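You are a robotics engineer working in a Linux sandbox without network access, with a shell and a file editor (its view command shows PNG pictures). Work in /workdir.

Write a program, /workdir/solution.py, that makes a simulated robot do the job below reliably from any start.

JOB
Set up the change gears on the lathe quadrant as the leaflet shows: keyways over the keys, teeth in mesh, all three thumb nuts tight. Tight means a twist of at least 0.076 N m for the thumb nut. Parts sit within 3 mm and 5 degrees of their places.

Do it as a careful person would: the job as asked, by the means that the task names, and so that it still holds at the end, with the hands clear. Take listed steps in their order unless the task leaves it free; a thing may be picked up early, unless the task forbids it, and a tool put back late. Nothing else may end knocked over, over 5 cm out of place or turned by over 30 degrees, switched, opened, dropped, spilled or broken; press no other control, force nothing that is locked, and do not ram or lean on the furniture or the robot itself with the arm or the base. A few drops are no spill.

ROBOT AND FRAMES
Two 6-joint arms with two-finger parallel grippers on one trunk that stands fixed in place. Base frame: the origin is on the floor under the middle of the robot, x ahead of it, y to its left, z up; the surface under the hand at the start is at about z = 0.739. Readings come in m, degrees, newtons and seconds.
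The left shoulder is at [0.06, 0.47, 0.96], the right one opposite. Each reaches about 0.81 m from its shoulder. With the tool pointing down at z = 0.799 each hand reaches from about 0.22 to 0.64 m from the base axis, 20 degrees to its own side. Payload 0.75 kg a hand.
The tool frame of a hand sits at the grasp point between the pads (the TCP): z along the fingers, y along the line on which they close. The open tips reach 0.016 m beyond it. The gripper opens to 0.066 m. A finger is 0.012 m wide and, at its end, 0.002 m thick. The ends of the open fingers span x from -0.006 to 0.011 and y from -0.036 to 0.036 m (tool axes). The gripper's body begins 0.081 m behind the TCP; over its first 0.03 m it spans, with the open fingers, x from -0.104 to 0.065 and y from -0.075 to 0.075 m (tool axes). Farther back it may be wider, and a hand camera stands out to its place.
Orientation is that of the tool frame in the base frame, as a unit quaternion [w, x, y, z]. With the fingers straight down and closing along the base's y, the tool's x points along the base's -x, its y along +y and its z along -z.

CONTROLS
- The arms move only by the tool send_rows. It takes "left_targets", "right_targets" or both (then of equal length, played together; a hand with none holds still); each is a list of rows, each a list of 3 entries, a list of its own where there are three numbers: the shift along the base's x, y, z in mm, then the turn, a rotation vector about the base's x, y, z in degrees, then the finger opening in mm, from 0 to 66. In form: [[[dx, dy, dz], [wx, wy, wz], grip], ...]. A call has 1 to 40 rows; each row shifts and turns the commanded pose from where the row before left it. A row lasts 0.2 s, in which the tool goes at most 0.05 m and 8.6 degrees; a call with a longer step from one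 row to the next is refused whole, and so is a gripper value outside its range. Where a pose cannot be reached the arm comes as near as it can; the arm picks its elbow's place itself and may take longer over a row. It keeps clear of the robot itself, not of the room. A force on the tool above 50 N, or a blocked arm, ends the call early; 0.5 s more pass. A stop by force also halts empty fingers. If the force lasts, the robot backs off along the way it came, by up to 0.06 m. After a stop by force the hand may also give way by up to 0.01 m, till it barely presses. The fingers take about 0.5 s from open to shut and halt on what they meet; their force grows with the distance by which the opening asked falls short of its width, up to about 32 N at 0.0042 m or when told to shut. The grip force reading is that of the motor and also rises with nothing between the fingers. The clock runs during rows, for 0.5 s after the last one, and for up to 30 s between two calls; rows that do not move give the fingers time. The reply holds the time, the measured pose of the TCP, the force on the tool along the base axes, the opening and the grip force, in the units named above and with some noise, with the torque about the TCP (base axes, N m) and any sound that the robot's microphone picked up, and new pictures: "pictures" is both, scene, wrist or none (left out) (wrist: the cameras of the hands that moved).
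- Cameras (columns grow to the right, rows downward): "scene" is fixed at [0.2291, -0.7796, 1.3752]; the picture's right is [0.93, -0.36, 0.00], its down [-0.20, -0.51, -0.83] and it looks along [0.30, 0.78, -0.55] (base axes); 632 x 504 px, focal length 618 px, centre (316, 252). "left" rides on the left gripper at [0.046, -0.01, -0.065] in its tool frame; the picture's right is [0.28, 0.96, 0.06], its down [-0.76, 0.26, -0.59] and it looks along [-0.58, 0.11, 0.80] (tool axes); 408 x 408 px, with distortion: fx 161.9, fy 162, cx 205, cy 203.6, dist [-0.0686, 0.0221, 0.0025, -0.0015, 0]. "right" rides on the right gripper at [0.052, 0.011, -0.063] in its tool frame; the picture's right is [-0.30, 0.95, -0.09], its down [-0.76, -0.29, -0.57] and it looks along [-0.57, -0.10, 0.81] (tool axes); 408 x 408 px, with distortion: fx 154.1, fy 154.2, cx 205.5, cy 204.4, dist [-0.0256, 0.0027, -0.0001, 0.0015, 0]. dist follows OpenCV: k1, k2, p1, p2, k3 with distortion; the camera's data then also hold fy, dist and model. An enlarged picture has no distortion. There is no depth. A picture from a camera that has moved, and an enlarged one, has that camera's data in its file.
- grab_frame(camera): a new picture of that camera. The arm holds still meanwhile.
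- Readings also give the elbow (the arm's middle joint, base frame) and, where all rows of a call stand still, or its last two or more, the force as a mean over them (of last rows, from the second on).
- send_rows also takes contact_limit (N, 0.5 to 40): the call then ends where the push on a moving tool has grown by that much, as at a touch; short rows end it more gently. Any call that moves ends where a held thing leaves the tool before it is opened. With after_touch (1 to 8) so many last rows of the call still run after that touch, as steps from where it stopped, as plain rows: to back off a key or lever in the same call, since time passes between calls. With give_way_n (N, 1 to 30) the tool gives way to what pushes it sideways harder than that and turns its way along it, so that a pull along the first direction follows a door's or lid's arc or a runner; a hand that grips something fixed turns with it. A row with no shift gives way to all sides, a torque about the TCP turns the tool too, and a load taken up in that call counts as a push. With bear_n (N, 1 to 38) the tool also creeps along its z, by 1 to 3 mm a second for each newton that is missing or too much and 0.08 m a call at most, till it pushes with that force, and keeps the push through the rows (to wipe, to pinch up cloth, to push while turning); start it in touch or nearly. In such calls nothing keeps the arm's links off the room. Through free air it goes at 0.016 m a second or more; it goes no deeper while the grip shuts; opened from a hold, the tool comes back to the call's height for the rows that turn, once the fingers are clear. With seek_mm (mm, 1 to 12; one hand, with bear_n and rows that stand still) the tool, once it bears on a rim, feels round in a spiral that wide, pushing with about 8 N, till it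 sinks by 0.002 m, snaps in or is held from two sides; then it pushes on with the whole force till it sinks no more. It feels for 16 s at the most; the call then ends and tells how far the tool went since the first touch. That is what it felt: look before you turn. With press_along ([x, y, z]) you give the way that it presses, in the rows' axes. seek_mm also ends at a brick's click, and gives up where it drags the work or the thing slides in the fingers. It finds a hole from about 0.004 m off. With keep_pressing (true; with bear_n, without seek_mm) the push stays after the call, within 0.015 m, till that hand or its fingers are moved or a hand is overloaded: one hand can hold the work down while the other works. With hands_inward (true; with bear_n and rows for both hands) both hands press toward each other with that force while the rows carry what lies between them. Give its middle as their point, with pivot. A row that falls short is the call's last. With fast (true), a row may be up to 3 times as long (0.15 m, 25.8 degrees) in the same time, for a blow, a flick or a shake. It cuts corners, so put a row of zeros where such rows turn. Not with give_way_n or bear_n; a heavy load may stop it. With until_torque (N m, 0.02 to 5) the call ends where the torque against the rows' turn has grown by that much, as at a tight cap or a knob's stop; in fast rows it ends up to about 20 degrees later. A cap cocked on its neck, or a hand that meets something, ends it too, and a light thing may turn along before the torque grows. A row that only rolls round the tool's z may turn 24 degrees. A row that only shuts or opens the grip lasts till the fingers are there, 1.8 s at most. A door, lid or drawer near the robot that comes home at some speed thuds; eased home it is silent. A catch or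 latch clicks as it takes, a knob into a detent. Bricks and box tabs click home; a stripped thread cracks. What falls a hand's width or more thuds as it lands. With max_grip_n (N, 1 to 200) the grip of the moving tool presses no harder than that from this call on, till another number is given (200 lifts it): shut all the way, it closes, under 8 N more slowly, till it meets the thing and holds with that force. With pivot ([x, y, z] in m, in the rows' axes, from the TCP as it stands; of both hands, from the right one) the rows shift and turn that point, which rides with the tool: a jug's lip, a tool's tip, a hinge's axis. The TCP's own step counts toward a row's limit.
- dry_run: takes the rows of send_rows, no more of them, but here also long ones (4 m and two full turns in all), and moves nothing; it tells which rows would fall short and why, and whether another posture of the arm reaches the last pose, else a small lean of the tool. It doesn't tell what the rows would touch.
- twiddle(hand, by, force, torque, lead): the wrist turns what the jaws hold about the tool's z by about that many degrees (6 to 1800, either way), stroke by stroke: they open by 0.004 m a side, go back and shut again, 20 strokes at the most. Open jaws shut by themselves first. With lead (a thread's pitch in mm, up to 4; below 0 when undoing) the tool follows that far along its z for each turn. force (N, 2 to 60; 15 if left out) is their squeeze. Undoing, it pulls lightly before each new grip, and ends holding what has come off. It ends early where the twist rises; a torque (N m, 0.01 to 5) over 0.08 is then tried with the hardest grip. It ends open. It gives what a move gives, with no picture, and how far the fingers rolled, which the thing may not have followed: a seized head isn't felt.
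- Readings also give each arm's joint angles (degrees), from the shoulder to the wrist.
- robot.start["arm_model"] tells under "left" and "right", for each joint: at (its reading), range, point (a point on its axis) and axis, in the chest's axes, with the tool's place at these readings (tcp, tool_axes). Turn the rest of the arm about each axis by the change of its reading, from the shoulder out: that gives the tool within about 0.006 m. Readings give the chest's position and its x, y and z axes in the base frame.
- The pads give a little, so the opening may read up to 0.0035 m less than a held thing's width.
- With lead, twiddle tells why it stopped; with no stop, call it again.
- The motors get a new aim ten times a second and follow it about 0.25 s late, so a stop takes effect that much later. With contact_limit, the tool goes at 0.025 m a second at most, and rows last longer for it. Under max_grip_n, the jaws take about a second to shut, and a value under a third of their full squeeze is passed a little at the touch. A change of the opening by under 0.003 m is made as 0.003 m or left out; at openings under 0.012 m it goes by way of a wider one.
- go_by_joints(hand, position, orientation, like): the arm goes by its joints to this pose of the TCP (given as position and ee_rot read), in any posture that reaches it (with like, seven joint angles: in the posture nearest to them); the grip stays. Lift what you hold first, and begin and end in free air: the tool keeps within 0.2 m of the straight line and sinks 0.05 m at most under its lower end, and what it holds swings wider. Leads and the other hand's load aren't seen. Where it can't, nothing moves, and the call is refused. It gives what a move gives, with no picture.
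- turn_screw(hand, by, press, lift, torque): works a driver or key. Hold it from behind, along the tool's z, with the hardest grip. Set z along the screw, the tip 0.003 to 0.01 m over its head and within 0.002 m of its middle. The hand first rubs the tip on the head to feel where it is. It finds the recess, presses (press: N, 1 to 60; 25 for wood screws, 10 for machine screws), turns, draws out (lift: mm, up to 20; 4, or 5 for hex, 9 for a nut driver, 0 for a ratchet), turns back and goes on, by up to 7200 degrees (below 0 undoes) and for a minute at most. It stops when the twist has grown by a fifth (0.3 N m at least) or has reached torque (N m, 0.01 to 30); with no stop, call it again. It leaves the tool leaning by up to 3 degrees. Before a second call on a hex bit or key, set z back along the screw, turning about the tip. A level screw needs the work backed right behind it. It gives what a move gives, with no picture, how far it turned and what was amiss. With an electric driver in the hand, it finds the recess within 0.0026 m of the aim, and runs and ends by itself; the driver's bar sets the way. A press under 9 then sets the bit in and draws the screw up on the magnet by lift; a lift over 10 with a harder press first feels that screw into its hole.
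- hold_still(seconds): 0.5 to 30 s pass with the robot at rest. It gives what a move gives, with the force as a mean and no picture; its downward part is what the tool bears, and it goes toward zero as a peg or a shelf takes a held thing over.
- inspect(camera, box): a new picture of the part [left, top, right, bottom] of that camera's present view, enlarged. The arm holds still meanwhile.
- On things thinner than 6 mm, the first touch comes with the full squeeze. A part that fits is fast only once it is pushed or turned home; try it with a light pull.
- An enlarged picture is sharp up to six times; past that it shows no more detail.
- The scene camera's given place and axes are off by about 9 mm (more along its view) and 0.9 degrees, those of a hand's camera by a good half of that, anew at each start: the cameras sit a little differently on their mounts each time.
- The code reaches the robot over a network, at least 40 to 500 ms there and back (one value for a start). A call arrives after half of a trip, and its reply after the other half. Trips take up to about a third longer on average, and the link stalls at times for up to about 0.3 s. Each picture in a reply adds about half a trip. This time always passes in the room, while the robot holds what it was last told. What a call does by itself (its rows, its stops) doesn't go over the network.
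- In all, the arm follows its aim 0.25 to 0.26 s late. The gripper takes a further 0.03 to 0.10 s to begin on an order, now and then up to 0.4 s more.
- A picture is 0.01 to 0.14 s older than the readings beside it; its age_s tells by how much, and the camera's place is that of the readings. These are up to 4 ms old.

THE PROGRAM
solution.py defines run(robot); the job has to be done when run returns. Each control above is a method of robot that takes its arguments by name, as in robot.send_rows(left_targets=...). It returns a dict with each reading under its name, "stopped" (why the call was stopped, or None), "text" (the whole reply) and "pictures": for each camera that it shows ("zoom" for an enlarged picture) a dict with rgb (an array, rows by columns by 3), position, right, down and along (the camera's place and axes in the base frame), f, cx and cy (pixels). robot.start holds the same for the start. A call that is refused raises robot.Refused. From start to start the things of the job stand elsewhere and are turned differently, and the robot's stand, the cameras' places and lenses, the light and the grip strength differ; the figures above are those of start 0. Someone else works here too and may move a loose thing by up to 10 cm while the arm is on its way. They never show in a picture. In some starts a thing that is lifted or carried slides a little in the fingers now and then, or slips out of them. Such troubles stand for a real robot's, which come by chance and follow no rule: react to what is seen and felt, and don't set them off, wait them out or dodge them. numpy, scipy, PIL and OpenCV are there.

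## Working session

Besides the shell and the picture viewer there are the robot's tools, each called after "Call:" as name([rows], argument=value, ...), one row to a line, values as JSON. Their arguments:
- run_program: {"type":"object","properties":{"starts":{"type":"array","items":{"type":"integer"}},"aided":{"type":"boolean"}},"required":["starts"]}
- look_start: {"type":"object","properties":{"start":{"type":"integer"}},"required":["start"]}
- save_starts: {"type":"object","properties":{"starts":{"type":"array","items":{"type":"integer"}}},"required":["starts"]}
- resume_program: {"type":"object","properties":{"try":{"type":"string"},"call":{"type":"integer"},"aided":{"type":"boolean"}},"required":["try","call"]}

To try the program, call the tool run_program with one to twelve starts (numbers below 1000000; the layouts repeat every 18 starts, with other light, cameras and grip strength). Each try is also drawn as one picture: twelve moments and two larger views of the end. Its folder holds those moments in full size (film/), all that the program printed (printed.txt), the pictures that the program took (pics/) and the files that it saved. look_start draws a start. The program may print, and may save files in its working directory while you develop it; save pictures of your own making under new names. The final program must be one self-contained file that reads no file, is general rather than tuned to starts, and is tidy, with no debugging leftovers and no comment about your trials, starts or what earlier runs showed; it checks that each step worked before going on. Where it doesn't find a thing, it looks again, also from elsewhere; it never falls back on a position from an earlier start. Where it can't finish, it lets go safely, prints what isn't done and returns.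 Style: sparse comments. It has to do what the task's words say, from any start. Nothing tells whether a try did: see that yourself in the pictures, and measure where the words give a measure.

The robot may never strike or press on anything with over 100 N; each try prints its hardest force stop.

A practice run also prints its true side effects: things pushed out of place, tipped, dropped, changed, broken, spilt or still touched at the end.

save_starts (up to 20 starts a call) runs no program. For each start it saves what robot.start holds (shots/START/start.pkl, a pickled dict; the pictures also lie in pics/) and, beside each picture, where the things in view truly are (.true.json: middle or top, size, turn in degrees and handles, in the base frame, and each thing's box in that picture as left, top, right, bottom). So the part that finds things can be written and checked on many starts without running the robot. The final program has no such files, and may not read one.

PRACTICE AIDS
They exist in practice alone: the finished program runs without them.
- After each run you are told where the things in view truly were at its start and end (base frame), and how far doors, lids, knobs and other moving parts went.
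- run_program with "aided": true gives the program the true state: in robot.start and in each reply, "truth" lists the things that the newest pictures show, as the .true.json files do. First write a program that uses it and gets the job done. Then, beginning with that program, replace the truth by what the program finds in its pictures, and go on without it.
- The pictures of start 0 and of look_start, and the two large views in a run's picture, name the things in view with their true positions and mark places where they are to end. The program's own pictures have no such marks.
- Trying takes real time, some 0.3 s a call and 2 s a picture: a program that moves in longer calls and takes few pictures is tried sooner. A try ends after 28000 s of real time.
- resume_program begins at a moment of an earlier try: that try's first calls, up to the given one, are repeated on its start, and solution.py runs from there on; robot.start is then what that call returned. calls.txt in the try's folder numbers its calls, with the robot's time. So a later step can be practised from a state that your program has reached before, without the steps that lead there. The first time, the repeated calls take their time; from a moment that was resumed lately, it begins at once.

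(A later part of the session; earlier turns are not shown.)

Call:
run_program(starts=[100,101,102,103,104,105,106,107,108,109,110,111])

```text
start 100: the program ran to its end; ended at 2881 s after 1505 calls; force stops 0; side effects: none; picture: runs/049_start100/film.png
truly, at the start (base frame, m): lathe quadrant middle [0.541, 0.028, 0.759], turned -73.0 degrees; keyed bush middle [0.437, 0.255, 0.746], turned -109.0 degrees; keyed bush middle [0.492, 0.33, 0.757], turned -41.0 degrees; keyed bush middle [0.515, 0.265, 0.757], turned 43.0 degrees; small steel gear middle [0.676, 0.377, 0.758], turned -78.0 degrees; large iron gear middle [0.629, -0.31, 0.758], turned 101.0 degrees; small brass gear middle [0.617, -0.216, 0.758], turned -49.0 degrees; large fibre gear middle [0.666, 0.283, 0.758], turned -90.0 degrees; gear spacer middle [0.596, 0.338, 0.758], turned -104.0 degrees; gear spacer middle [0.548, -0.273, 0.758], turned -173.0 degrees; thumb nut middle [0.461, -0.243, 0.753], turned 45.0 degrees; thumb nut middle [0.433, -0.069, 0.741], turned 173.0 degrees; thumb nut middle [0.428, -0.164, 0.746], turned -168.0 degrees; gear parts board middle [0.557, -0.271, 0.745], turned -83.0 degrees
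truly, at the end (base frame, m): lathe quadrant middle [0.543, 0.026, 0.759], turned -74.0 degrees; keyed bush middle [0.519, 0.102, 0.765], turned -74.0 degrees; keyed bush middle [0.548, 0.063, 0.765], turned -75.0 degrees; small steel gear middle [0.519, 0.102, 0.761], turned -74.0 degrees; large iron gear middle [0.548, 0.063, 0.761], turned -74.0 degrees; small brass gear middle [0.548, 0.063, 0.771], turned -75.0 degrees; large fibre gear middle [0.538, 0.015, 0.771], turned -76.0 degrees; gear spacer middle [0.52, 0.101, 0.771], turned -73.0 degrees; thumb nut middle [0.548, 0.063, 0.785], turned -124.0 degrees; thumb nut middle [0.538, 0.016, 0.785], turned 3.0 degrees; thumb nut middle [0.519, 0.102, 0.785], turned -112.0 degrees; brown postal box left front ear middle [0.207, -0.685, 0.735], turned to 0.0 degrees (shut 90.0, open 0.0); brown postal box left side middle [0.298, -0.691, 0.735], turned to 0.0 degrees (shut 90.0, open 0.0); brown postal box left back ear middle [0.388, -0.696, 0.735], turned to 0.0 degrees (shut 90.0, open 0.0); gear parts board middle [0.557, -0.271, 0.745], turned -83.0 degrees; gear parts board middle [0.605, 0.337, 0.745], turned -96.0 degrees
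truly, parts that move: brown postal box left side turns from 90 (shut) to 0 (open) degrees: 0 at the start, 0 to 0 on the way, 0 at the end; brown postal box left back ear turns from 90 (shut) to 0 (open) degrees: 0 at the start, 0 to 0 on the way, 0 at the end; brown postal box left front ear turns from 90 (shut) to 0 (open) degrees: 0 at the start, 0 to 0 on the way, 0 at the end

start 101: the program ran to its end; ended at 1856 s after 1387 calls; force stops 0; side effects: none; picture: runs/049_start101/film.png
truly, at the start (base frame, m): lathe quadrant middle [0.511, -0.021, 0.771], turned -60.0 degrees; keyed bush middle [0.464, 0.314, 0.769], turned -109.0 degrees; keyed bush middle [0.4, 0.159, 0.758], turned -30.0 degrees; keyed bush middle [0.454, 0.262, 0.769], turned -64.0 degrees; small steel gear middle [0.64, -0.231, 0.769], turned -151.0 degrees; large iron gear middle [0.596, 0.225, 0.769], turned -170.0 degrees; small brass gear middle [0.621, 0.315, 0.769], turned -170.0 degrees; large fibre gear middle [0.66, -0.322, 0.769], turned -94.0 degrees; gear spacer middle [0.537, 0.29, 0.769], turned 165.0 degrees; gear spacer middle [0.578, -0.293, 0.769], turned -167.0 degrees; thumb nut middle [0.511, -0.257, 0.764], turned -63.0 degrees; thumb nut middle [0.499, -0.4, 0.764], turned 36.0 degrees; thumb nut middle [0.425, -0.305, 0.753], turned 40.0 degrees; gear parts board middle [0.546, 0.287, 0.756], turned -105.0 degrees; gear parts board middle [0.586, -0.291, 0.756], turned -77.0 degrees
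truly, at the end (base frame, m): lathe quadrant middle [0.509, -0.024, 0.771], turned -60.0 degrees; keyed bush middle [0.507, -0.036, 0.776], turned -64.0 degrees; keyed bush middle [0.467, 0.043, 0.776], turned -45.0 degrees; keyed bush middle [0.505, 0.012, 0.776], turned -69.0 degrees; small steel gear middle [0.467, 0.043, 0.772], turned -45.0 degrees; large iron gear middle [0.505, 0.013, 0.772], turned -69.0 degrees; small brass gear middle [0.504, 0.012, 0.783], turned -69.0 degrees; large fibre gear middle [0.507, -0.036, 0.783], turned -66.0 degrees; gear spacer middle [0.467, 0.043, 0.783], turned -44.0 degrees; thumb nut middle [0.504, 0.012, 0.796], turned -129.0 degrees; thumb nut middle [0.507, -0.036, 0.796], turned -71.0 degrees; thumb nut middle [0.467, 0.043, 0.796], turned -9.0 degrees; gear parts board middle [0.546, 0.287, 0.756], turned -105.0 degrees; brown postal box left front ear middle [0.264, -0.759, 0.747], turned to 0.0 degrees (shut 90.0, open 0.0); gear parts board middle [0.586, -0.291, 0.756], turned -77.0 degrees; brown postal box left side middle [0.356, -0.756, 0.747], turned to 0.0 degrees (shut 90.0, open 0.0)
truly, parts that move: brown postal box left side turns from 90 (shut) to 0 (open) degrees: 0 at the start, 0 to 0 on the way, 0 at the end; brown postal box left back ear turns from 90 (shut) to 0 (open) degrees: 0 at the start, 0 to 0 on the way, 0 at the end; brown postal box left lid wing turns from 90 (shut) to 0 (open) degrees: 0 at the start, 0 to 0 on the way, 0 at the end; brown postal box left front ear turns from 90 (shut) to 0 (open) degrees: 0 at the start, 0 to 0 on the way, 0 at the end

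start 102: the program ran to its end; ended at 2219 s after 1602 calls; force stops 0; side effects: none; picture: runs/049_start102/film.png
truly, at the start (base frame, m): lathe quadrant middle [0.56, -0.066, 0.757], turned -82.0 degrees; keyed bush middle [0.47, 0.257, 0.756], turned 134.0 degrees; keyed bush middle [0.438, 0.045, 0.743], turned -23.0 degrees; keyed bush middle [0.42, 0.189, 0.756], turned 12.0 degrees; small steel gear middle [0.673, -0.343, 0.757], turned 151.0 degrees; large iron gear middle [0.675, -0.446, 0.757], turned -39.0 degrees; small brass gear middle [0.607, 0.263, 0.757], turned 58.0 degrees; large fibre gear middle [0.586, 0.161, 0.757], turned -71.0 degrees; gear spacer middle [0.515, 0.228, 0.757], turned -68.0 degrees; gear spacer middle [0.591, -0.396, 0.757], turned 56.0 degrees; thumb nut middle [0.51, -0.346, 0.751], turned -157.0 degrees; thumb nut middle [0.44, -0.177, 0.738], turned -153.0 degrees; thumb nut middle [0.436, -0.343, 0.744], turned -96.0 degrees; gear parts board middle [0.526, 0.226, 0.743], turned -101.0 degrees; gear parts board middle [0.602, -0.396, 0.743], turned -89.0 degrees
truly, at the end (base frame, m): lathe quadrant middle [0.557, -0.066, 0.757], turned -79.0 degrees; keyed bush middle [0.55, -0.076, 0.762], turned -83.0 degrees; keyed bush middle [0.565, -0.029, 0.762], turned -79.0 degrees; keyed bush middle [0.539, 0.013, 0.762], turned -77.0 degrees; small steel gear middle [0.539, 0.012, 0.759], turned -77.0 degrees; large iron gear middle [0.565, -0.03, 0.758], turned -80.0 degrees; small brass gear middle [0.565, -0.03, 0.769], turned -80.0 degrees; large fibre gear middle [0.55, -0.077, 0.769], turned -84.0 degrees; gear spacer middle [0.55, -0.076, 0.758], turned -84.0 degrees; gear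 spacer middle [0.539, 0.013, 0.769], turned -74.0 degrees; thumb nut middle [0.55, -0.076, 0.783], turned 148.0 degrees; thumb nut middle [0.539, 0.013, 0.783], turned 119.0 degrees; thumb nut middle [0.565, -0.029, 0.783], turned 71.0 degrees; gear parts board middle [0.526, 0.226, 0.743], turned -101.0 degrees; gear parts board middle [0.601, -0.396, 0.743], turned -89.0 degrees
truly, parts that move: brown postal box left lid wing turns from 90 (shut) to 0 (open) degrees: 0 at the start, 0 to 0 on the way, 0 at the end

start 103: the program ran to its end; ended at 2387 s after 1485 calls; force stops 0; side effects: none; picture: runs/049_start103/film.png
truly, at the start (base frame, m): lathe quadrant middle [0.46, -0.097, 0.77], turned -80.0 degrees; keyed bush middle [0.532, 0.307, 0.769], turned 11.0 degrees; keyed bush middle [0.589, 0.346, 0.756], turned -118.0 degrees; keyed bush middle [0.503, 0.153, 0.769], turned 90.0 degrees; small steel gear middle [0.606, -0.307, 0.77], turned -175.0 degrees; large iron gear middle [0.595, -0.41, 0.77], turned 132.0 degrees; small brass gear middle [0.66, 0.248, 0.77], turned 166.0 degrees; large fibre gear middle [0.647, 0.146, 0.77], turned -175.0 degrees; gear spacer middle [0.572, 0.207, 0.77], turned 173.0 degrees; gear spacer middle [0.519, -0.349, 0.77], turned 174.0 degrees; thumb nut middle [0.433, -0.279, 0.764], turned 20.0 degrees; thumb nut middle [0.396, -0.485, 0.751], turned 104.0 degrees; thumb nut middle [0.674, -0.342, 0.764], turned -112.0 degrees; gear parts board middle [0.529, -0.35, 0.756], turned -96.0 degrees; gear parts board middle [0.582, 0.206, 0.756], turned -97.0 degrees
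truly, at the end (base frame, m): lathe quadrant middle [0.461, -0.097, 0.77], turned -79.0 degrees; keyed bush middle [0.454, -0.107, 0.775], turned -84.0 degrees; keyed bush middle [0.443, -0.018, 0.775], turned -80.0 degrees; small steel gear middle [0.443, -0.018, 0.771], turned -80.0 degrees; large iron gear middle [0.469, -0.061, 0.771], turned -79.0 degrees; small brass gear middle [0.469, -0.061, 0.782], turned -78.0 degrees; large fibre gear middle [0.454, -0.108, 0.782], turned -84.0 degrees; gear spacer middle [0.454, -0.107, 0.771], turned -86.0 degrees; gear spacer middle [0.443, -0.018, 0.782], turned -79.0 degrees; thumb nut middle [0.444, -0.018, 0.796], turned 170.0 degrees; thumb nut middle [0.469, -0.06, 0.796], turned -139.0 degrees; thumb nut middle [0.454, -0.107, 0.796], turned 60.0 degrees; gear parts board middle [0.529, -0.35, 0.756], turned -96.0 degrees; brown postal box left side middle [0.253, -0.789, 0.745], turned to 0.0 degrees (shut 90.0, open 0.0); brown postal box left front ear middle [0.162, -0.781, 0.745], turned to 0.0 degrees (shut 90.0, open 0.0); gear parts board middle [0.581, 0.206, 0.756], turned -97.0 degrees
truly, parts that move: brown postal box left side turns from 90 (shut) to 0 (open) degrees: 0 at the start, 0 to 0 on the way, 0 at the end; brown postal box left front ear turns from 90 (shut) to 0 (open) degrees: 0 at the start, 0 to 0 on the way, 0 at the end; brown postal box left lid wing turns from 90 (shut) to 0 (open) degrees: 0 at the start, 0 to 0 on the way, 0 at the end

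start 104: the program ran to its end; ended at 2413 s after 1355 calls; force stops 0; side effects: none; picture: runs/049_start104/film.png
truly, at the start (base frame, m): lathe quadrant middle [0.532, 0.023, 0.757], turned -82.0 degrees; keyed bush middle [0.631, 0.408, 0.755], turned 71.0 degrees; keyed bush middle [0.414, 0.146, 0.743], turned -15.0 degrees; keyed bush middle [0.411, 0.289, 0.755], turned -157.0 degrees; small steel gear middle [0.574, 0.415, 0.756], turned 54.0 degrees; large iron gear middle [0.578, 0.312, 0.756], turned -85.0 degrees; small brass gear middle [0.65, -0.191, 0.756], turned 35.0 degrees; large fibre gear middle [0.668, -0.292, 0.756], turned -6.0 degrees; gear spacer middle [0.494, 0.361, 0.756], turned -146.0 degrees; gear spacer middle [0.578, -0.256, 0.756], turned -170.0 degrees; thumb nut middle [0.499, -0.224, 0.75], turned -134.0 degrees; thumb nut middle [0.465, -0.373, 0.75], turned 157.0 degrees; thumb nut middle [0.433, -0.032, 0.738], turned -170.0 degrees; gear parts board middle [0.504, 0.361, 0.742], turned -88.0 degrees; gear parts board middle [0.588, -0.254, 0.742], turned -80.0 degrees
truly, at the end (base frame, m): lathe quadrant middle [0.533, 0.023, 0.757], turned -83.0 degrees; keyed bush middle [0.526, 0.013, 0.762], turned -85.0 degrees; keyed bush middle [0.521, 0.105, 0.762], turned -82.0 degrees; keyed bush middle [0.544, 0.06, 0.762], turned -83.0 degrees; small steel gear middle [0.521, 0.105, 0.758], turned -82.0 degrees; large iron gear middle [0.544, 0.06, 0.758], turned -83.0 degrees; small brass gear middle [0.544, 0.06, 0.769], turned -83.0 degrees; large fibre gear middle [0.526, 0.013, 0.769], turned -85.0 degrees; gear spacer middle [0.521, 0.104, 0.769], turned -81.0 degrees; thumb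 nut middle [0.544, 0.06, 0.783], turned 64.0 degrees; thumb nut middle [0.526, 0.013, 0.783], turned 13.0 degrees; thumb nut middle [0.521, 0.105, 0.783], turned 72.0 degrees; gear parts board middle [0.504, 0.361, 0.742], turned -88.0 degrees; brown postal box left front ear middle [0.31, -0.728, 0.732], turned to 0.0 degrees (shut 90.0, open 0.0); brown postal box left side middle [0.402, -0.72, 0.732], turned to 0.0 degrees (shut 90.0, open 0.0); gear parts board middle [0.587, -0.254, 0.742], turned -80.0 degrees
truly, parts that move: brown postal box left side turns from 90 (shut) to 0 (open) degrees: 0 at the start, 0 to 0 on the way, 0 at the end; brown postal box left back ear turns from 90 (shut) to 0 (open) degrees: 0 at the start, 0 to 0 on the way, 0 at the end; brown postal box left front ear turns from 90 (shut) to 0 (open) degrees: 0 at the start, 0 to 0 on the way, 0 at the end

start 105: the program ran to its end; ended at 2706 s after 1587 calls; force stops 0; side effects: none; picture: runs/049_start105/film.png
truly, at the start (base frame, m): lathe quadrant middle [0.57, -0.002, 0.76], turned -109.0 degrees; keyed bush middle [0.433, 0.048, 0.747], turned -11.0 degrees; keyed bush middle [0.464, 0.359, 0.747], turned 127.0 degrees; keyed bush middle [0.526, 0.234, 0.758], turned 170.0 degrees; small steel gear middle [0.608, -0.212, 0.759], turned 175.0 degrees; large iron gear middle [0.68, 0.238, 0.759], turned 174.0 degrees; small brass gear middle [0.692, 0.334, 0.759], turned -37.0 degrees; large fibre gear middle [0.63, -0.307, 0.759], turned -20.0 degrees; gear spacer middle [0.609, 0.296, 0.759], turned -39.0 degrees; gear spacer middle [0.544, -0.277, 0.759], turned -167.0 degrees; thumb nut middle [0.446, -0.246, 0.753], turned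 82.0 degrees; thumb nut middle [0.42, -0.069, 0.742], turned -32.0 degrees; thumb nut middle [0.446, -0.325, 0.753], turned -66.0 degrees; gear parts board middle [0.619, 0.295, 0.746], turned -97.0 degrees
truly, at the end (base frame, m): lathe quadrant middle [0.57, -0.001, 0.76], turned -109.0 degrees; keyed bush middle [0.595, 0.077, 0.766], turned -115.0 degrees; keyed bush middle [0.559, -0.006, 0.766], turned -112.0 degrees; keyed bush middle [0.595, 0.027, 0.766], turned -105.0 degrees; small steel gear middle [0.594, 0.077, 0.762], turned -115.0 degrees; large iron gear middle [0.595, 0.027, 0.762], turned -105.0 degrees; small brass gear middle [0.595, 0.027, 0.773], turned -106.0 degrees; large fibre gear middle [0.559, -0.007, 0.773], turned -115.0 degrees; gear spacer middle [0.595, 0.078, 0.773], turned -112.0 degrees; gear spacer middle [0.559, -0.007, 0.762], turned -113.0 degrees; thumb nut middle [0.595, 0.027, 0.787], turned -31.0 degrees; thumb nut middle [0.595, 0.077, 0.787], turned -150.0 degrees; thumb nut middle [0.559, -0.006, 0.787], turned -161.0 degrees; brown postal box left side middle [0.283, -0.711, 0.735], turned to 0.0 degrees (shut 90.0, open 0.0); brown postal box left back ear middle [0.372, -0.72, 0.735], turned to 0.0 degrees (shut 90.0, open 0.0); gear parts board middle [0.553, -0.275, 0.746], turned -77.0 degrees
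truly, parts that move: brown postal box left side turns from 90 (shut) to 0 (open) degrees: 0 at the start, 0 to 0 on the way, 0 at the end; brown postal box left back ear turns from 90 (shut) to 0 (open) degrees: 0 at the start, 0 to 0 on the way, 0 at the end; brown postal box left lid wing turns from 90 (shut) to 0 (open) degrees: 0 at the start, 0 to 0 on the way, 0 at the end

start 106: the program ran to its end; ended at 2226 s after 1538 calls; force stops 0; side effects: none; picture: runs/049_start106/film.png
truly, at the start (base frame, m): lathe quadrant middle [0.491, 0.024, 0.773], turned -103.0 degrees; keyed bush middle [0.352, 0.272, 0.759], turned -31.0 degrees; keyed bush middle [0.637, 0.156, 0.759], turned -58.0 degrees; keyed bush middle [0.418, 0.278, 0.772], turned -25.0 degrees; small steel gear middle [0.586, 0.395, 0.773], turned -156.0 degrees; large iron gear middle [0.594, 0.293, 0.773], turned -53.0 degrees; small brass gear middle [0.622, -0.161, 0.773], turned 162.0 degrees; large fibre gear middle [0.638, -0.263, 0.773], turned 11.0 degrees; gear spacer middle [0.508, 0.337, 0.773], turned -175.0 degrees; gear spacer middle [0.548, -0.225, 0.773], turned -171.0 degrees; thumb nut middle [0.447, -0.185, 0.767], turned -42.0 degrees; thumb nut middle [0.428, -0.229, 0.767], turned -136.0 degrees; thumb nut middle [0.612, -0.36, 0.755], turned 7.0 degrees; gear parts board middle [0.558, -0.224, 0.76], turned -81.0 degrees; gear parts board middle [0.518, 0.338, 0.76], turned -85.0 degrees
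truly, at the end (base frame, m): lathe quadrant middle [0.494, 0.022, 0.773], turned -102.0 degrees; keyed bush middle [0.509, 0.099, 0.778], turned -102.0 degrees; keyed bush middle [0.485, 0.015, 0.778], turned -105.0 degrees; keyed bush middle [0.515, 0.051, 0.778], turned -102.0 degrees; small steel gear middle [0.509, 0.099, 0.774], turned -103.0 degrees; large iron gear middle [0.515, 0.051, 0.774], turned -102.0 degrees; small brass gear middle [0.515, 0.051, 0.784], turned -102.0 degrees; large fibre gear middle [0.484, 0.014, 0.784], turned -105.0 degrees; gear spacer middle [0.508, 0.099, 0.784], turned -102.0 degrees; gear spacer middle [0.484, 0.014, 0.774], turned -106.0 degrees; thumb nut middle [0.509, 0.099, 0.798], turned -136.0 degrees; thumb nut middle [0.515, 0.051, 0.798], turned 120.0 degrees; thumb nut middle [0.485, 0.015, 0.798], turned -104.0 degrees; gear parts board middle [0.517, 0.338, 0.76], turned -85.0 degrees; brown postal box left front ear middle [0.278, -0.711, 0.749], turned to 0.0 degrees (shut 90.0, open 0.0); brown postal box left side middle [0.37, -0.703, 0.749], turned to 0.0 degrees (shut 90.0, open 0.0)
truly, parts that move: brown postal box left front ear turns from 90 (shut) to 0 (open) degrees: 0 at the start, 0 to 0 on the way, 0 at the end; brown postal box left side turns from 90 (shut) to 0 (open) degrees: 0 at the start, 0 to 0 on the way, 0 at the end; brown postal box left back ear turns from 90 (shut) to 0 (open) degrees: 0 at the start, 0 to 0 on the way, 0 at the end; brown postal box left lid wing turns from 90 (shut) to 0 (open) degrees: 0 at the start, 0 to 0 on the way, 0 at the end

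start 107: the program ran to its end; ended at 2278 s after 1383 calls; force stops 1, the hardest at 50 N; side effects: none; picture: runs/049_start107/film.png
truly, at the start (base frame, m): lathe quadrant middle [0.514, 0.029, 0.769], turned -54.0 degrees; keyed bush middle [0.347, 0.385, 0.767], turned -26.0 degrees; keyed bush middle [0.535, 0.186, 0.755], turned -161.0 degrees; keyed bush middle [0.417, 0.228, 0.767], turned -74.0 degrees; small steel gear middle [0.553, 0.395, 0.768], turned 25.0 degrees; large iron gear middle [0.584, 0.297, 0.768], turned -91.0 degrees; small brass gear middle [0.625, -0.227, 0.768], turned -49.0 degrees; large fibre gear middle [0.64, -0.329, 0.768], turned 29.0 degrees; gear spacer middle [0.49, 0.322, 0.768], turned -163.0 degrees; gear spacer middle [0.551, -0.29, 0.768], turned -172.0 degrees; thumb nut middle [0.452, -0.213, 0.762], turned 81.0 degrees; thumb nut middle [0.61, -0.135, 0.75], turned -94.0 degrees; thumb nut middle [0.417, -0.095, 0.75], turned 79.0 degrees; gear parts board middle [0.499, 0.325, 0.755], turned -73.0 degrees; gear parts board middle [0.561, -0.289, 0.755], turned -82.0 degrees
truly, at the end (base frame, m): lathe quadrant middle [0.512, 0.021, 0.769], turned -56.0 degrees; keyed bush middle [0.51, 0.009, 0.775], turned -57.0 degrees; keyed bush middle [0.505, 0.059, 0.775], turned -58.0 degrees; keyed bush middle [0.464, 0.088, 0.775], turned -55.0 degrees; small steel gear middle [0.464, 0.089, 0.771], turned -54.0 degrees; large iron gear middle [0.505, 0.059, 0.771], turned -58.0 degrees; small brass gear middle [0.505, 0.059, 0.781], turned -58.0 degrees; large fibre gear middle [0.51, 0.009, 0.781], turned -57.0 degrees; gear spacer middle [0.465, 0.088, 0.781], turned -55.0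 degrees; thumb nut middle [0.464, 0.089, 0.795], turned 86.0 degrees; thumb nut middle [0.51, 0.009, 0.795], turned -24.0 degrees; thumb nut middle [0.505, 0.059, 0.795], turned 59.0 degrees; gear parts board middle [0.499, 0.325, 0.755], turned -73.0 degrees; gear parts board middle [0.561, -0.289, 0.755], turned -82.0 degrees; brown postal box left front ear middle [0.336, -0.758, 0.744], turned to 0.0 degrees (shut 90.0, open 0.0); brown postal box left side middle [0.428, -0.747, 0.744], turned to 0.0 degrees (shut 90.0, open 0.0)
truly, parts that move: brown postal box left side turns from 90 (shut) to 0 (open) degrees: 0 at the start, 0 to 0 on the way, 0 at the end; brown postal box left front ear turns from 90 (shut) to 0 (open) degrees: 0 at the start, 0 to 0 on the way, 0 at the end

start 108: the program ran to its end; ended at 2378 s after 1471 calls; force stops 0; side effects: none; picture: runs/049_start108/film.png
truly, at the start (base frame, m): lathe quadrant middle [0.55, 0.023, 0.765], turned -81.0 degrees; keyed bush middle [0.62, 0.425, 0.763], turned -94.0 degrees; keyed bush middle [0.436, 0.304, 0.763], turned 60.0 degrees; keyed bush middle [0.465, 0.25, 0.763], turned 175.0 degrees; small steel gear middle [0.619, -0.295, 0.764], turned -100.0 degrees; large iron gear middle [0.626, -0.396, 0.764], turned 123.0 degrees; small brass gear middle [0.617, 0.378, 0.764], turned -93.0 degrees; large fibre gear middle [0.617, 0.278, 0.764], turned -58.0 degrees; gear spacer middle [0.537, 0.328, 0.764], turned 180.0 degrees; gear spacer middle [0.542, -0.351, 0.764], turned -176.0 degrees; thumb nut middle [0.462, -0.278, 0.758], turned -136.0 degrees; thumb nut middle [0.627, -0.218, 0.746], turned -31.0 degrees; thumb nut middle [0.471, -0.201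, 0.746], turned -59.0 degrees; gear parts board middle [0.552, -0.35, 0.751], turned -86.0 degrees; gear parts board middle [0.547, 0.328, 0.751], turned -90.0 degrees
truly, at the end (base frame, m): lathe quadrant middle [0.548, 0.024, 0.765], turned -80.0 degrees; keyed bush middle [0.541, 0.014, 0.77], turned -83.0 degrees; keyed bush middle [0.557, 0.06, 0.77], turned -80.0 degrees; keyed bush middle [0.533, 0.103, 0.77], turned -81.0 degrees; small steel gear middle [0.533, 0.103, 0.766], turned -81.0 degrees; large iron gear middle [0.557, 0.06, 0.766], turned -81.0 degrees; small brass gear middle [0.557, 0.06, 0.777], turned -81.0 degrees; large fibre gear middle [0.541, 0.013, 0.777], turned -82.0 degrees; gear spacer middle [0.533, 0.103, 0.778], turned -81.0 degrees; thumb nut middle [0.557, 0.061, 0.791], turned -175.0 degrees; thumb nut middle [0.541, 0.014, 0.791], turned 68.0 degrees; thumb nut middle [0.532, 0.103, 0.791], turned -89.0 degrees; gear parts board middle [0.552, -0.35, 0.751], turned -86.0 degrees; gear parts board middle [0.547, 0.328, 0.751], turned -90.0 degrees; brown postal box left front ear middle [0.277, -0.762, 0.74], turned to 0.0 degrees (shut 90.0, open 0.0); brown postal box left side middle [0.369, -0.757, 0.74], turned to 0.0 degrees (shut 90.0, open 0.0)
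truly, parts that move: brown postal box left lid wing turns from 90 (shut) to 0 (open) degrees: 0 at the start, 0 to 0 on the way, 0 at the end; brown postal box left front ear turns from 90 (shut) to 0 (open) degrees: 0 at the start, 0 to 0 on the way, 0 at the end; brown postal box left side turns from 90 (shut) to 0 (open) degrees: 0 at the start, 0 to 0 on the way, 0 at the end

start 109: the program ran to its end; ended at 2234 s after 1371 calls; force stops 0; side effects: none; picture: runs/049_start109/film.png
truly, at the start (base frame, m): lathe quadrant middle [0.535, -0.033, 0.759], turned -76.0 degrees; keyed bush middle [0.578, 0.344, 0.758], turned -147.0 degrees; keyed bush middle [0.455, 0.106, 0.746], turned 177.0 degrees; keyed bush middle [0.473, 0.192, 0.758], turned -134.0 degrees; small steel gear middle [0.577, -0.318, 0.759], turned -33.0 degrees; large iron gear middle [0.614, 0.188, 0.759], turned -27.0 degrees; small brass gear middle [0.628, 0.29, 0.759], turned 41.0 degrees; large fibre gear middle [0.581, -0.421, 0.759], turned 127.0 degrees; gear spacer middle [0.539, 0.25, 0.759], turned 172.0 degrees; gear spacer middle [0.496, -0.373, 0.759], turned -178.0 degrees; thumb nut middle [0.402, -0.321, 0.753], turned -91.0 degrees; thumb nut middle [0.51, -0.48, 0.753], turned -50.0 degrees; thumb nut middle [0.388, -0.415, 0.753], turned -46.0 degrees; gear parts board middle [0.507, -0.373, 0.746], turned -88.0 degrees; gear parts board middle [0.549, 0.249, 0.746], turned -98.0 degrees
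truly, at the end (base frame, m): lathe quadrant middle [0.536, -0.031, 0.759], turned -77.0 degrees; keyed bush middle [0.53, -0.042, 0.764], turned -79.0 degrees; keyed bush middle [0.516, 0.043, 0.764], turned -75.0 degrees; keyed bush middle [0.542, 0.004, 0.764], turned -78.0 degrees; small steel gear middle [0.516, 0.043, 0.76], turned -73.0 degrees; large iron gear middle [0.542, 0.004, 0.76], turned -78.0 degrees; small brass gear middle [0.542, 0.004, 0.77], turned -78.0 degrees; large fibre gear middle [0.53, -0.041, 0.77], turned -80.0 degrees; gear spacer middle [0.53, -0.041, 0.76], turned -81.0 degrees; gear spacer middle [0.516, 0.043, 0.77], turned -74.0 degrees; thumb nut middle [0.516, 0.043, 0.783], turned -158.0 degrees; thumb nut middle [0.53, -0.042, 0.783], turned -99.0 degrees; thumb nut middle [0.542, 0.004, 0.783], turned -105.0 degrees; gear parts board middle [0.506, -0.374, 0.746], turned -88.0 degrees; gear parts board middle [0.549, 0.248, 0.746], turned -98.0 degrees; brown postal box left side middle [0.259, -0.765, 0.735], turned to 0.0 degrees (shut 90.0, open 0.0)
truly, parts that move: brown postal box left side turns from 90 (shut) to 0 (open) degrees: 0 at the start, 0 to 0 on the way, 0 at the end; brown postal box left back ear turns from 90 (shut) to 0 (open) degrees: 0 at the start, 0 to 0 on the way, 0 at the end; brown postal box left lid wing turns from 90 (shut) to 0 (open) degrees: 0 at the start, 0 to 0 on the way, 0 at the end

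start 110: the program ran to its end; ended at 2054 s after 1507 calls; force stops 0; side effects: none; picture: runs/049_start110/film.png
truly, at the start (base frame, m): lathe quadrant middle [0.555, 0.04, 0.764], turned -82.0 degrees; keyed bush middle [0.48, 0.45, 0.762], turned -2.0 degrees; keyed bush middle [0.608, 0.499, 0.751], turned -20.0 degrees; keyed bush middle [0.444, 0.3, 0.762], turned -52.0 degrees; small steel gear middle [0.615, 0.409, 0.762], turned 41.0 degrees; large iron gear middle [0.649, -0.223, 0.762], turned -72.0 degrees; small brass gear middle [0.624, -0.134, 0.762], turned -156.0 degrees; large fibre gear middle [0.606, 0.317, 0.762], turned -90.0 degrees; gear spacer middle [0.537, 0.37, 0.762], turned 175.0 degrees; gear spacer middle [0.565, -0.198, 0.762], turned -164.0 degrees; thumb nut middle [0.468, -0.148, 0.757], turned -142.0 degrees; thumb nut middle [0.635, -0.343, 0.746], turned -58.0 degrees; thumb nut middle [0.503, -0.287, 0.757], turned -172.0 degrees; gear parts board middle [0.546, 0.369, 0.75], turned -95.0 degrees; gear parts board middle [0.574, -0.196, 0.75], turned -74.0 degrees
truly, at the end (base frame, m): lathe quadrant middle [0.55, 0.036, 0.764], turned -85.0 degrees; keyed bush middle [0.562, 0.071, 0.77], turned -87.0 degrees; keyed bush middle [0.543, 0.026, 0.77], turned -87.0 degrees; keyed bush middle [0.541, 0.115, 0.77], turned -84.0 degrees; small steel gear middle [0.541, 0.115, 0.766], turned -85.0 degrees; large iron gear middle [0.562, 0.071, 0.766], turned -86.0 degrees; small brass gear middle [0.562, 0.071, 0.777], turned -87.0 degrees; large fibre gear middle [0.543, 0.026, 0.777], turned -87.0 degrees; gear spacer middle [0.541, 0.115, 0.777], turned -83.0 degrees; thumb nut middle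 [0.541, 0.115, 0.79], turned 58.0 degrees; thumb nut middle [0.543, 0.026, 0.79], turned -49.0 degrees; thumb nut middle [0.562, 0.071, 0.79], turned -171.0 degrees; brown postal box left front ear middle [0.278, -0.662, 0.74], turned to 0.0 degrees (shut 90.0, open 0.0); brown postal box left side middle [0.369, -0.658, 0.74], turned to 0.0 degrees (shut 90.0, open 0.0); gear parts board middle [0.546, 0.369, 0.75], turned -95.0 degrees; brown postal box left back ear middle [0.459, -0.656, 0.74], turned to 0.0 degrees (shut 90.0, open 0.0)
truly, parts that move: brown postal box left front ear turns from 90 (shut) to 0 (open) degrees: 0 at the start, 0 to 0 on the way, 0 at the end; brown postal box left side turns from 90 (shut) to 0 (open) degrees: 0 at the start, 0 to 0 on the way, 0 at the end; brown postal box left back ear turns from 90 (shut) to 0 (open) degrees: 0 at the start, 0 to 0 on the way, 0 at the end; brown postal box left lid wing turns from 90 (shut) to 0 (open) degrees: 0 at the start, 0 to 0 on the way, 0 at the end

start 111: the program ran to its end; ended at 2038 s after 1369 calls; force stops 0; side effects: none; picture: runs/049_start111/film.png
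truly, at the start (base frame, m): lathe quadrant middle [0.511, -0.031, 0.774], turned -91.0 degrees; keyed bush middle [0.458, 0.154, 0.773], turned -144.0 degrees; keyed bush middle [0.606, 0.355, 0.773], turned -15.0 degrees; keyed bush middle [0.425, 0.206, 0.773], turned -87.0 degrees; small steel gear middle [0.622, -0.291, 0.774], turned -6.0 degrees; large iron gear middle [0.578, 0.221, 0.774], turned 92.0 degrees; small brass gear middle [0.568, 0.324, 0.774], turned 37.0 degrees; large fibre gear middle [0.629, -0.394, 0.774], turned -50.0 degrees; gear spacer middle [0.491, 0.265, 0.774], turned -175.0 degrees; gear spacer middle [0.543, -0.348, 0.774], turned -176.0 degrees; thumb nut middle [0.484, -0.281, 0.768], turned -150.0 degrees; thumb nut middle [0.542, -0.428, 0.768], turned -150.0 degrees; thumb nut middle [0.404, -0.422, 0.76], turned -35.0 degrees; gear parts board middle [0.554, -0.347, 0.761], turned -86.0 degrees; gear parts board middle [0.501, 0.266, 0.761], turned -85.0 degrees
truly, at the end (base frame, m): lathe quadrant middle [0.513, -0.03, 0.774], turned -91.0 degrees; keyed bush middle [0.512, 0.05, 0.779], turned -93.0 degrees; keyed bush middle [0.505, -0.038, 0.779], turned -83.0 degrees; keyed bush middle [0.528, 0.004, 0.779], turned -90.0 degrees; small steel gear middle [0.512, 0.049, 0.775], turned -93.0 degrees; large iron gear middle [0.528, 0.004, 0.775], turned -89.0 degrees; small brass gear middle [0.528, 0.004, 0.786], turned -89.0 degrees; large fibre gear middle [0.505, -0.038, 0.786], turned -84.0 degrees; gear spacer middle [0.505, -0.038, 0.775], turned -84.0 degrees; gear spacer middle [0.512, 0.049, 0.786], turned -94.0 degrees; thumb nut middle [0.512, 0.05, 0.799], turned 151.0 degrees; thumb nut middle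 [0.505, -0.038, 0.799], turned 155.0 degrees; thumb nut middle [0.528, 0.004, 0.799], turned -169.0 degrees; gear parts board middle [0.501, 0.266, 0.761], turned -85.0 degrees; gear parts board middle [0.554, -0.347, 0.761], turned -86.0 degrees; brown postal box left front ear middle [0.241, -0.775, 0.75], turned to 0.0 degrees (shut 90.0, open 0.0)
truly, parts that move: brown postal box left side turns from 90 (shut) to 0 (open) degrees: 0 at the start, 0 to 0 on the way, 0 at the end; brown postal box left back ear turns from 90 (shut) to 0 (open) degrees: 0 at the start, 0 to 0 on the way, 0 at the end; brown postal box left lid wing turns from 90 (shut) to 0 (open) degrees: 0 at the start, 0 to 0 on the way, 0 at the end; brown postal box left front ear turns from 90 (shut) to 0 (open) degrees: 0 at the start, 0 to 0 on the way, 0 at the end
```

```bash
cd /workdir; for d in runs/049_*; do echo $d $(wc -c < $d/printed.txt) $(grep -c 'left the tool' $d/calls.txt) $(grep -ci 'thud' $d/calls.txt) $(ls $d/pics | wc -l); done; head -5 runs/049_start100/calls.txt | cut -c1-250; tail -5 runs/049_start101/calls.txt | cut -c1-250; ls runs/049_start101/pics | tail -8; df -h . | tail -1
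```

```text
runs/049_start100 0 0 0 590
runs/049_start101 0 0 0 588
runs/049_start102 0 0 0 626
runs/049_start103 0 0 0 620
runs/049_start104 0 0 0 548
runs/049_start105 0 0 0 616
runs/049_start106 0 0 0 862
runs/049_start107 0 0 0 548
runs/049_start108 0 0 0 576
runs/049_start109 0 0 0 670
runs/049_start110 0 0 0 562
runs/049_start111 0 0 0 536
1 1.0 s go_by_joints
2 2.3 s send_rows
3 6.6 s send_rows
4 7.8 s go_by_joints
5 9.1 s send_rows
1383 1840.6 s send_rows
1384 1841.9 s send_rows
1385 1847.8 s send_rows
1386 1849.0 s send_rows
1387 1855.8 s send_rows
939_zoom.json
939_zoom.png
940_zoom.json
940_zoom.png
992_zoom.json
992_zoom.png
993_zoom.json
993_zoom.png
/dev/vda        252G   15G   68G  18% /
```

View /workdir/runs/049_start101/film.png

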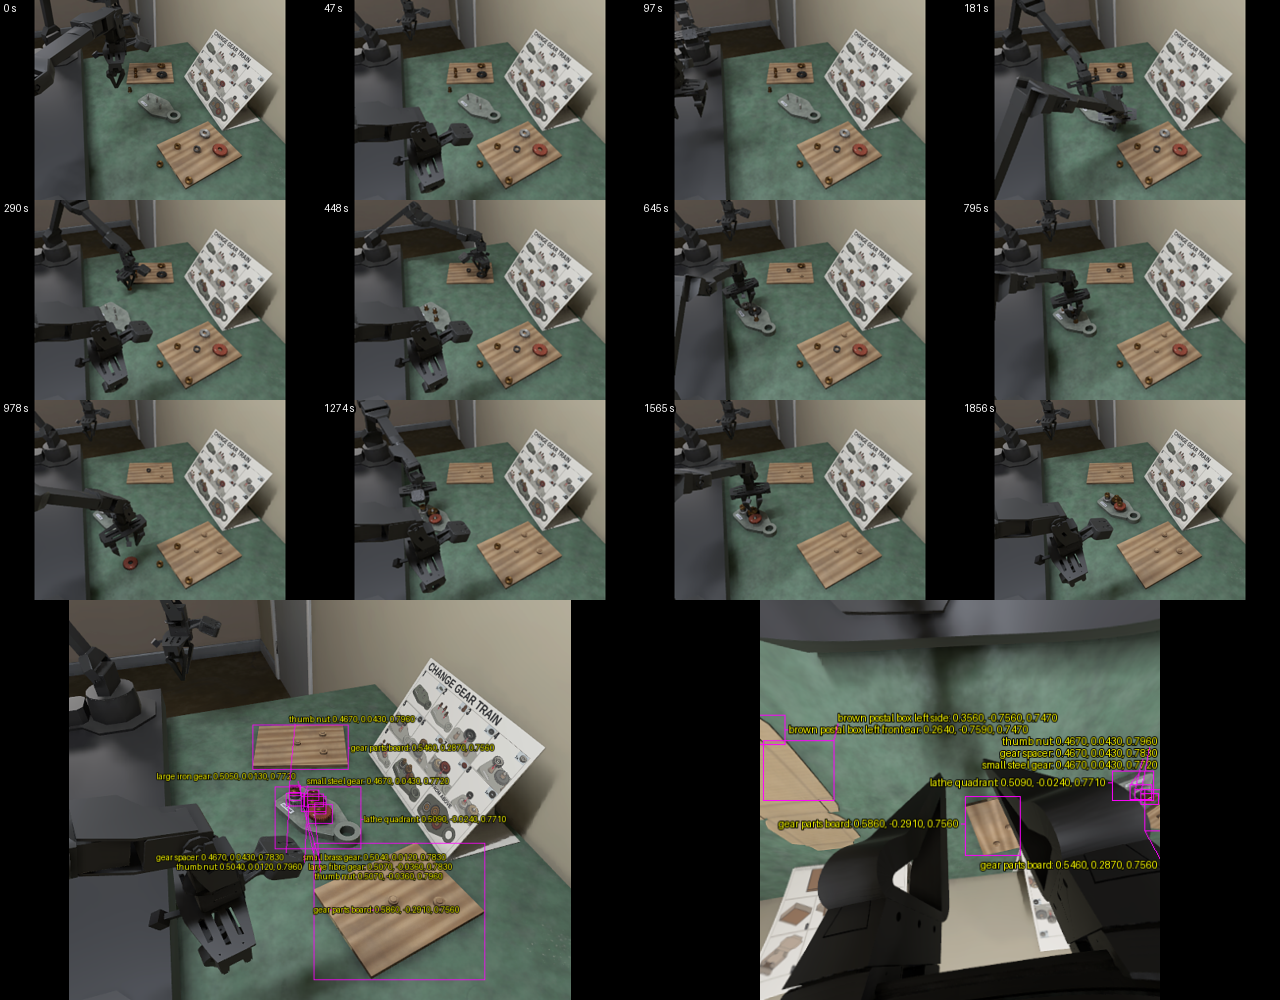

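```bash
cd /workdir; ls pics | head; ls runs | head -12; ls tmp/*.png | head -40; ls runs/001*/ runs/001*/pics runs/002*/pics | head -70
```

```text
002_start0
003_start0
005_start0
006_start0
007_start0
008_start0
008_start12
008_start3
009_start0
009_start5
010_start0
011_start0
tmp/a.png
tmp/b.png
tmp/leaf.pngls: cannot access 'runs/001*/': No such file or directory
ls: cannot access 'runs/001*/pics': No such file or directory
ls: cannot access 'runs/002*/pics': No such file or directory
```

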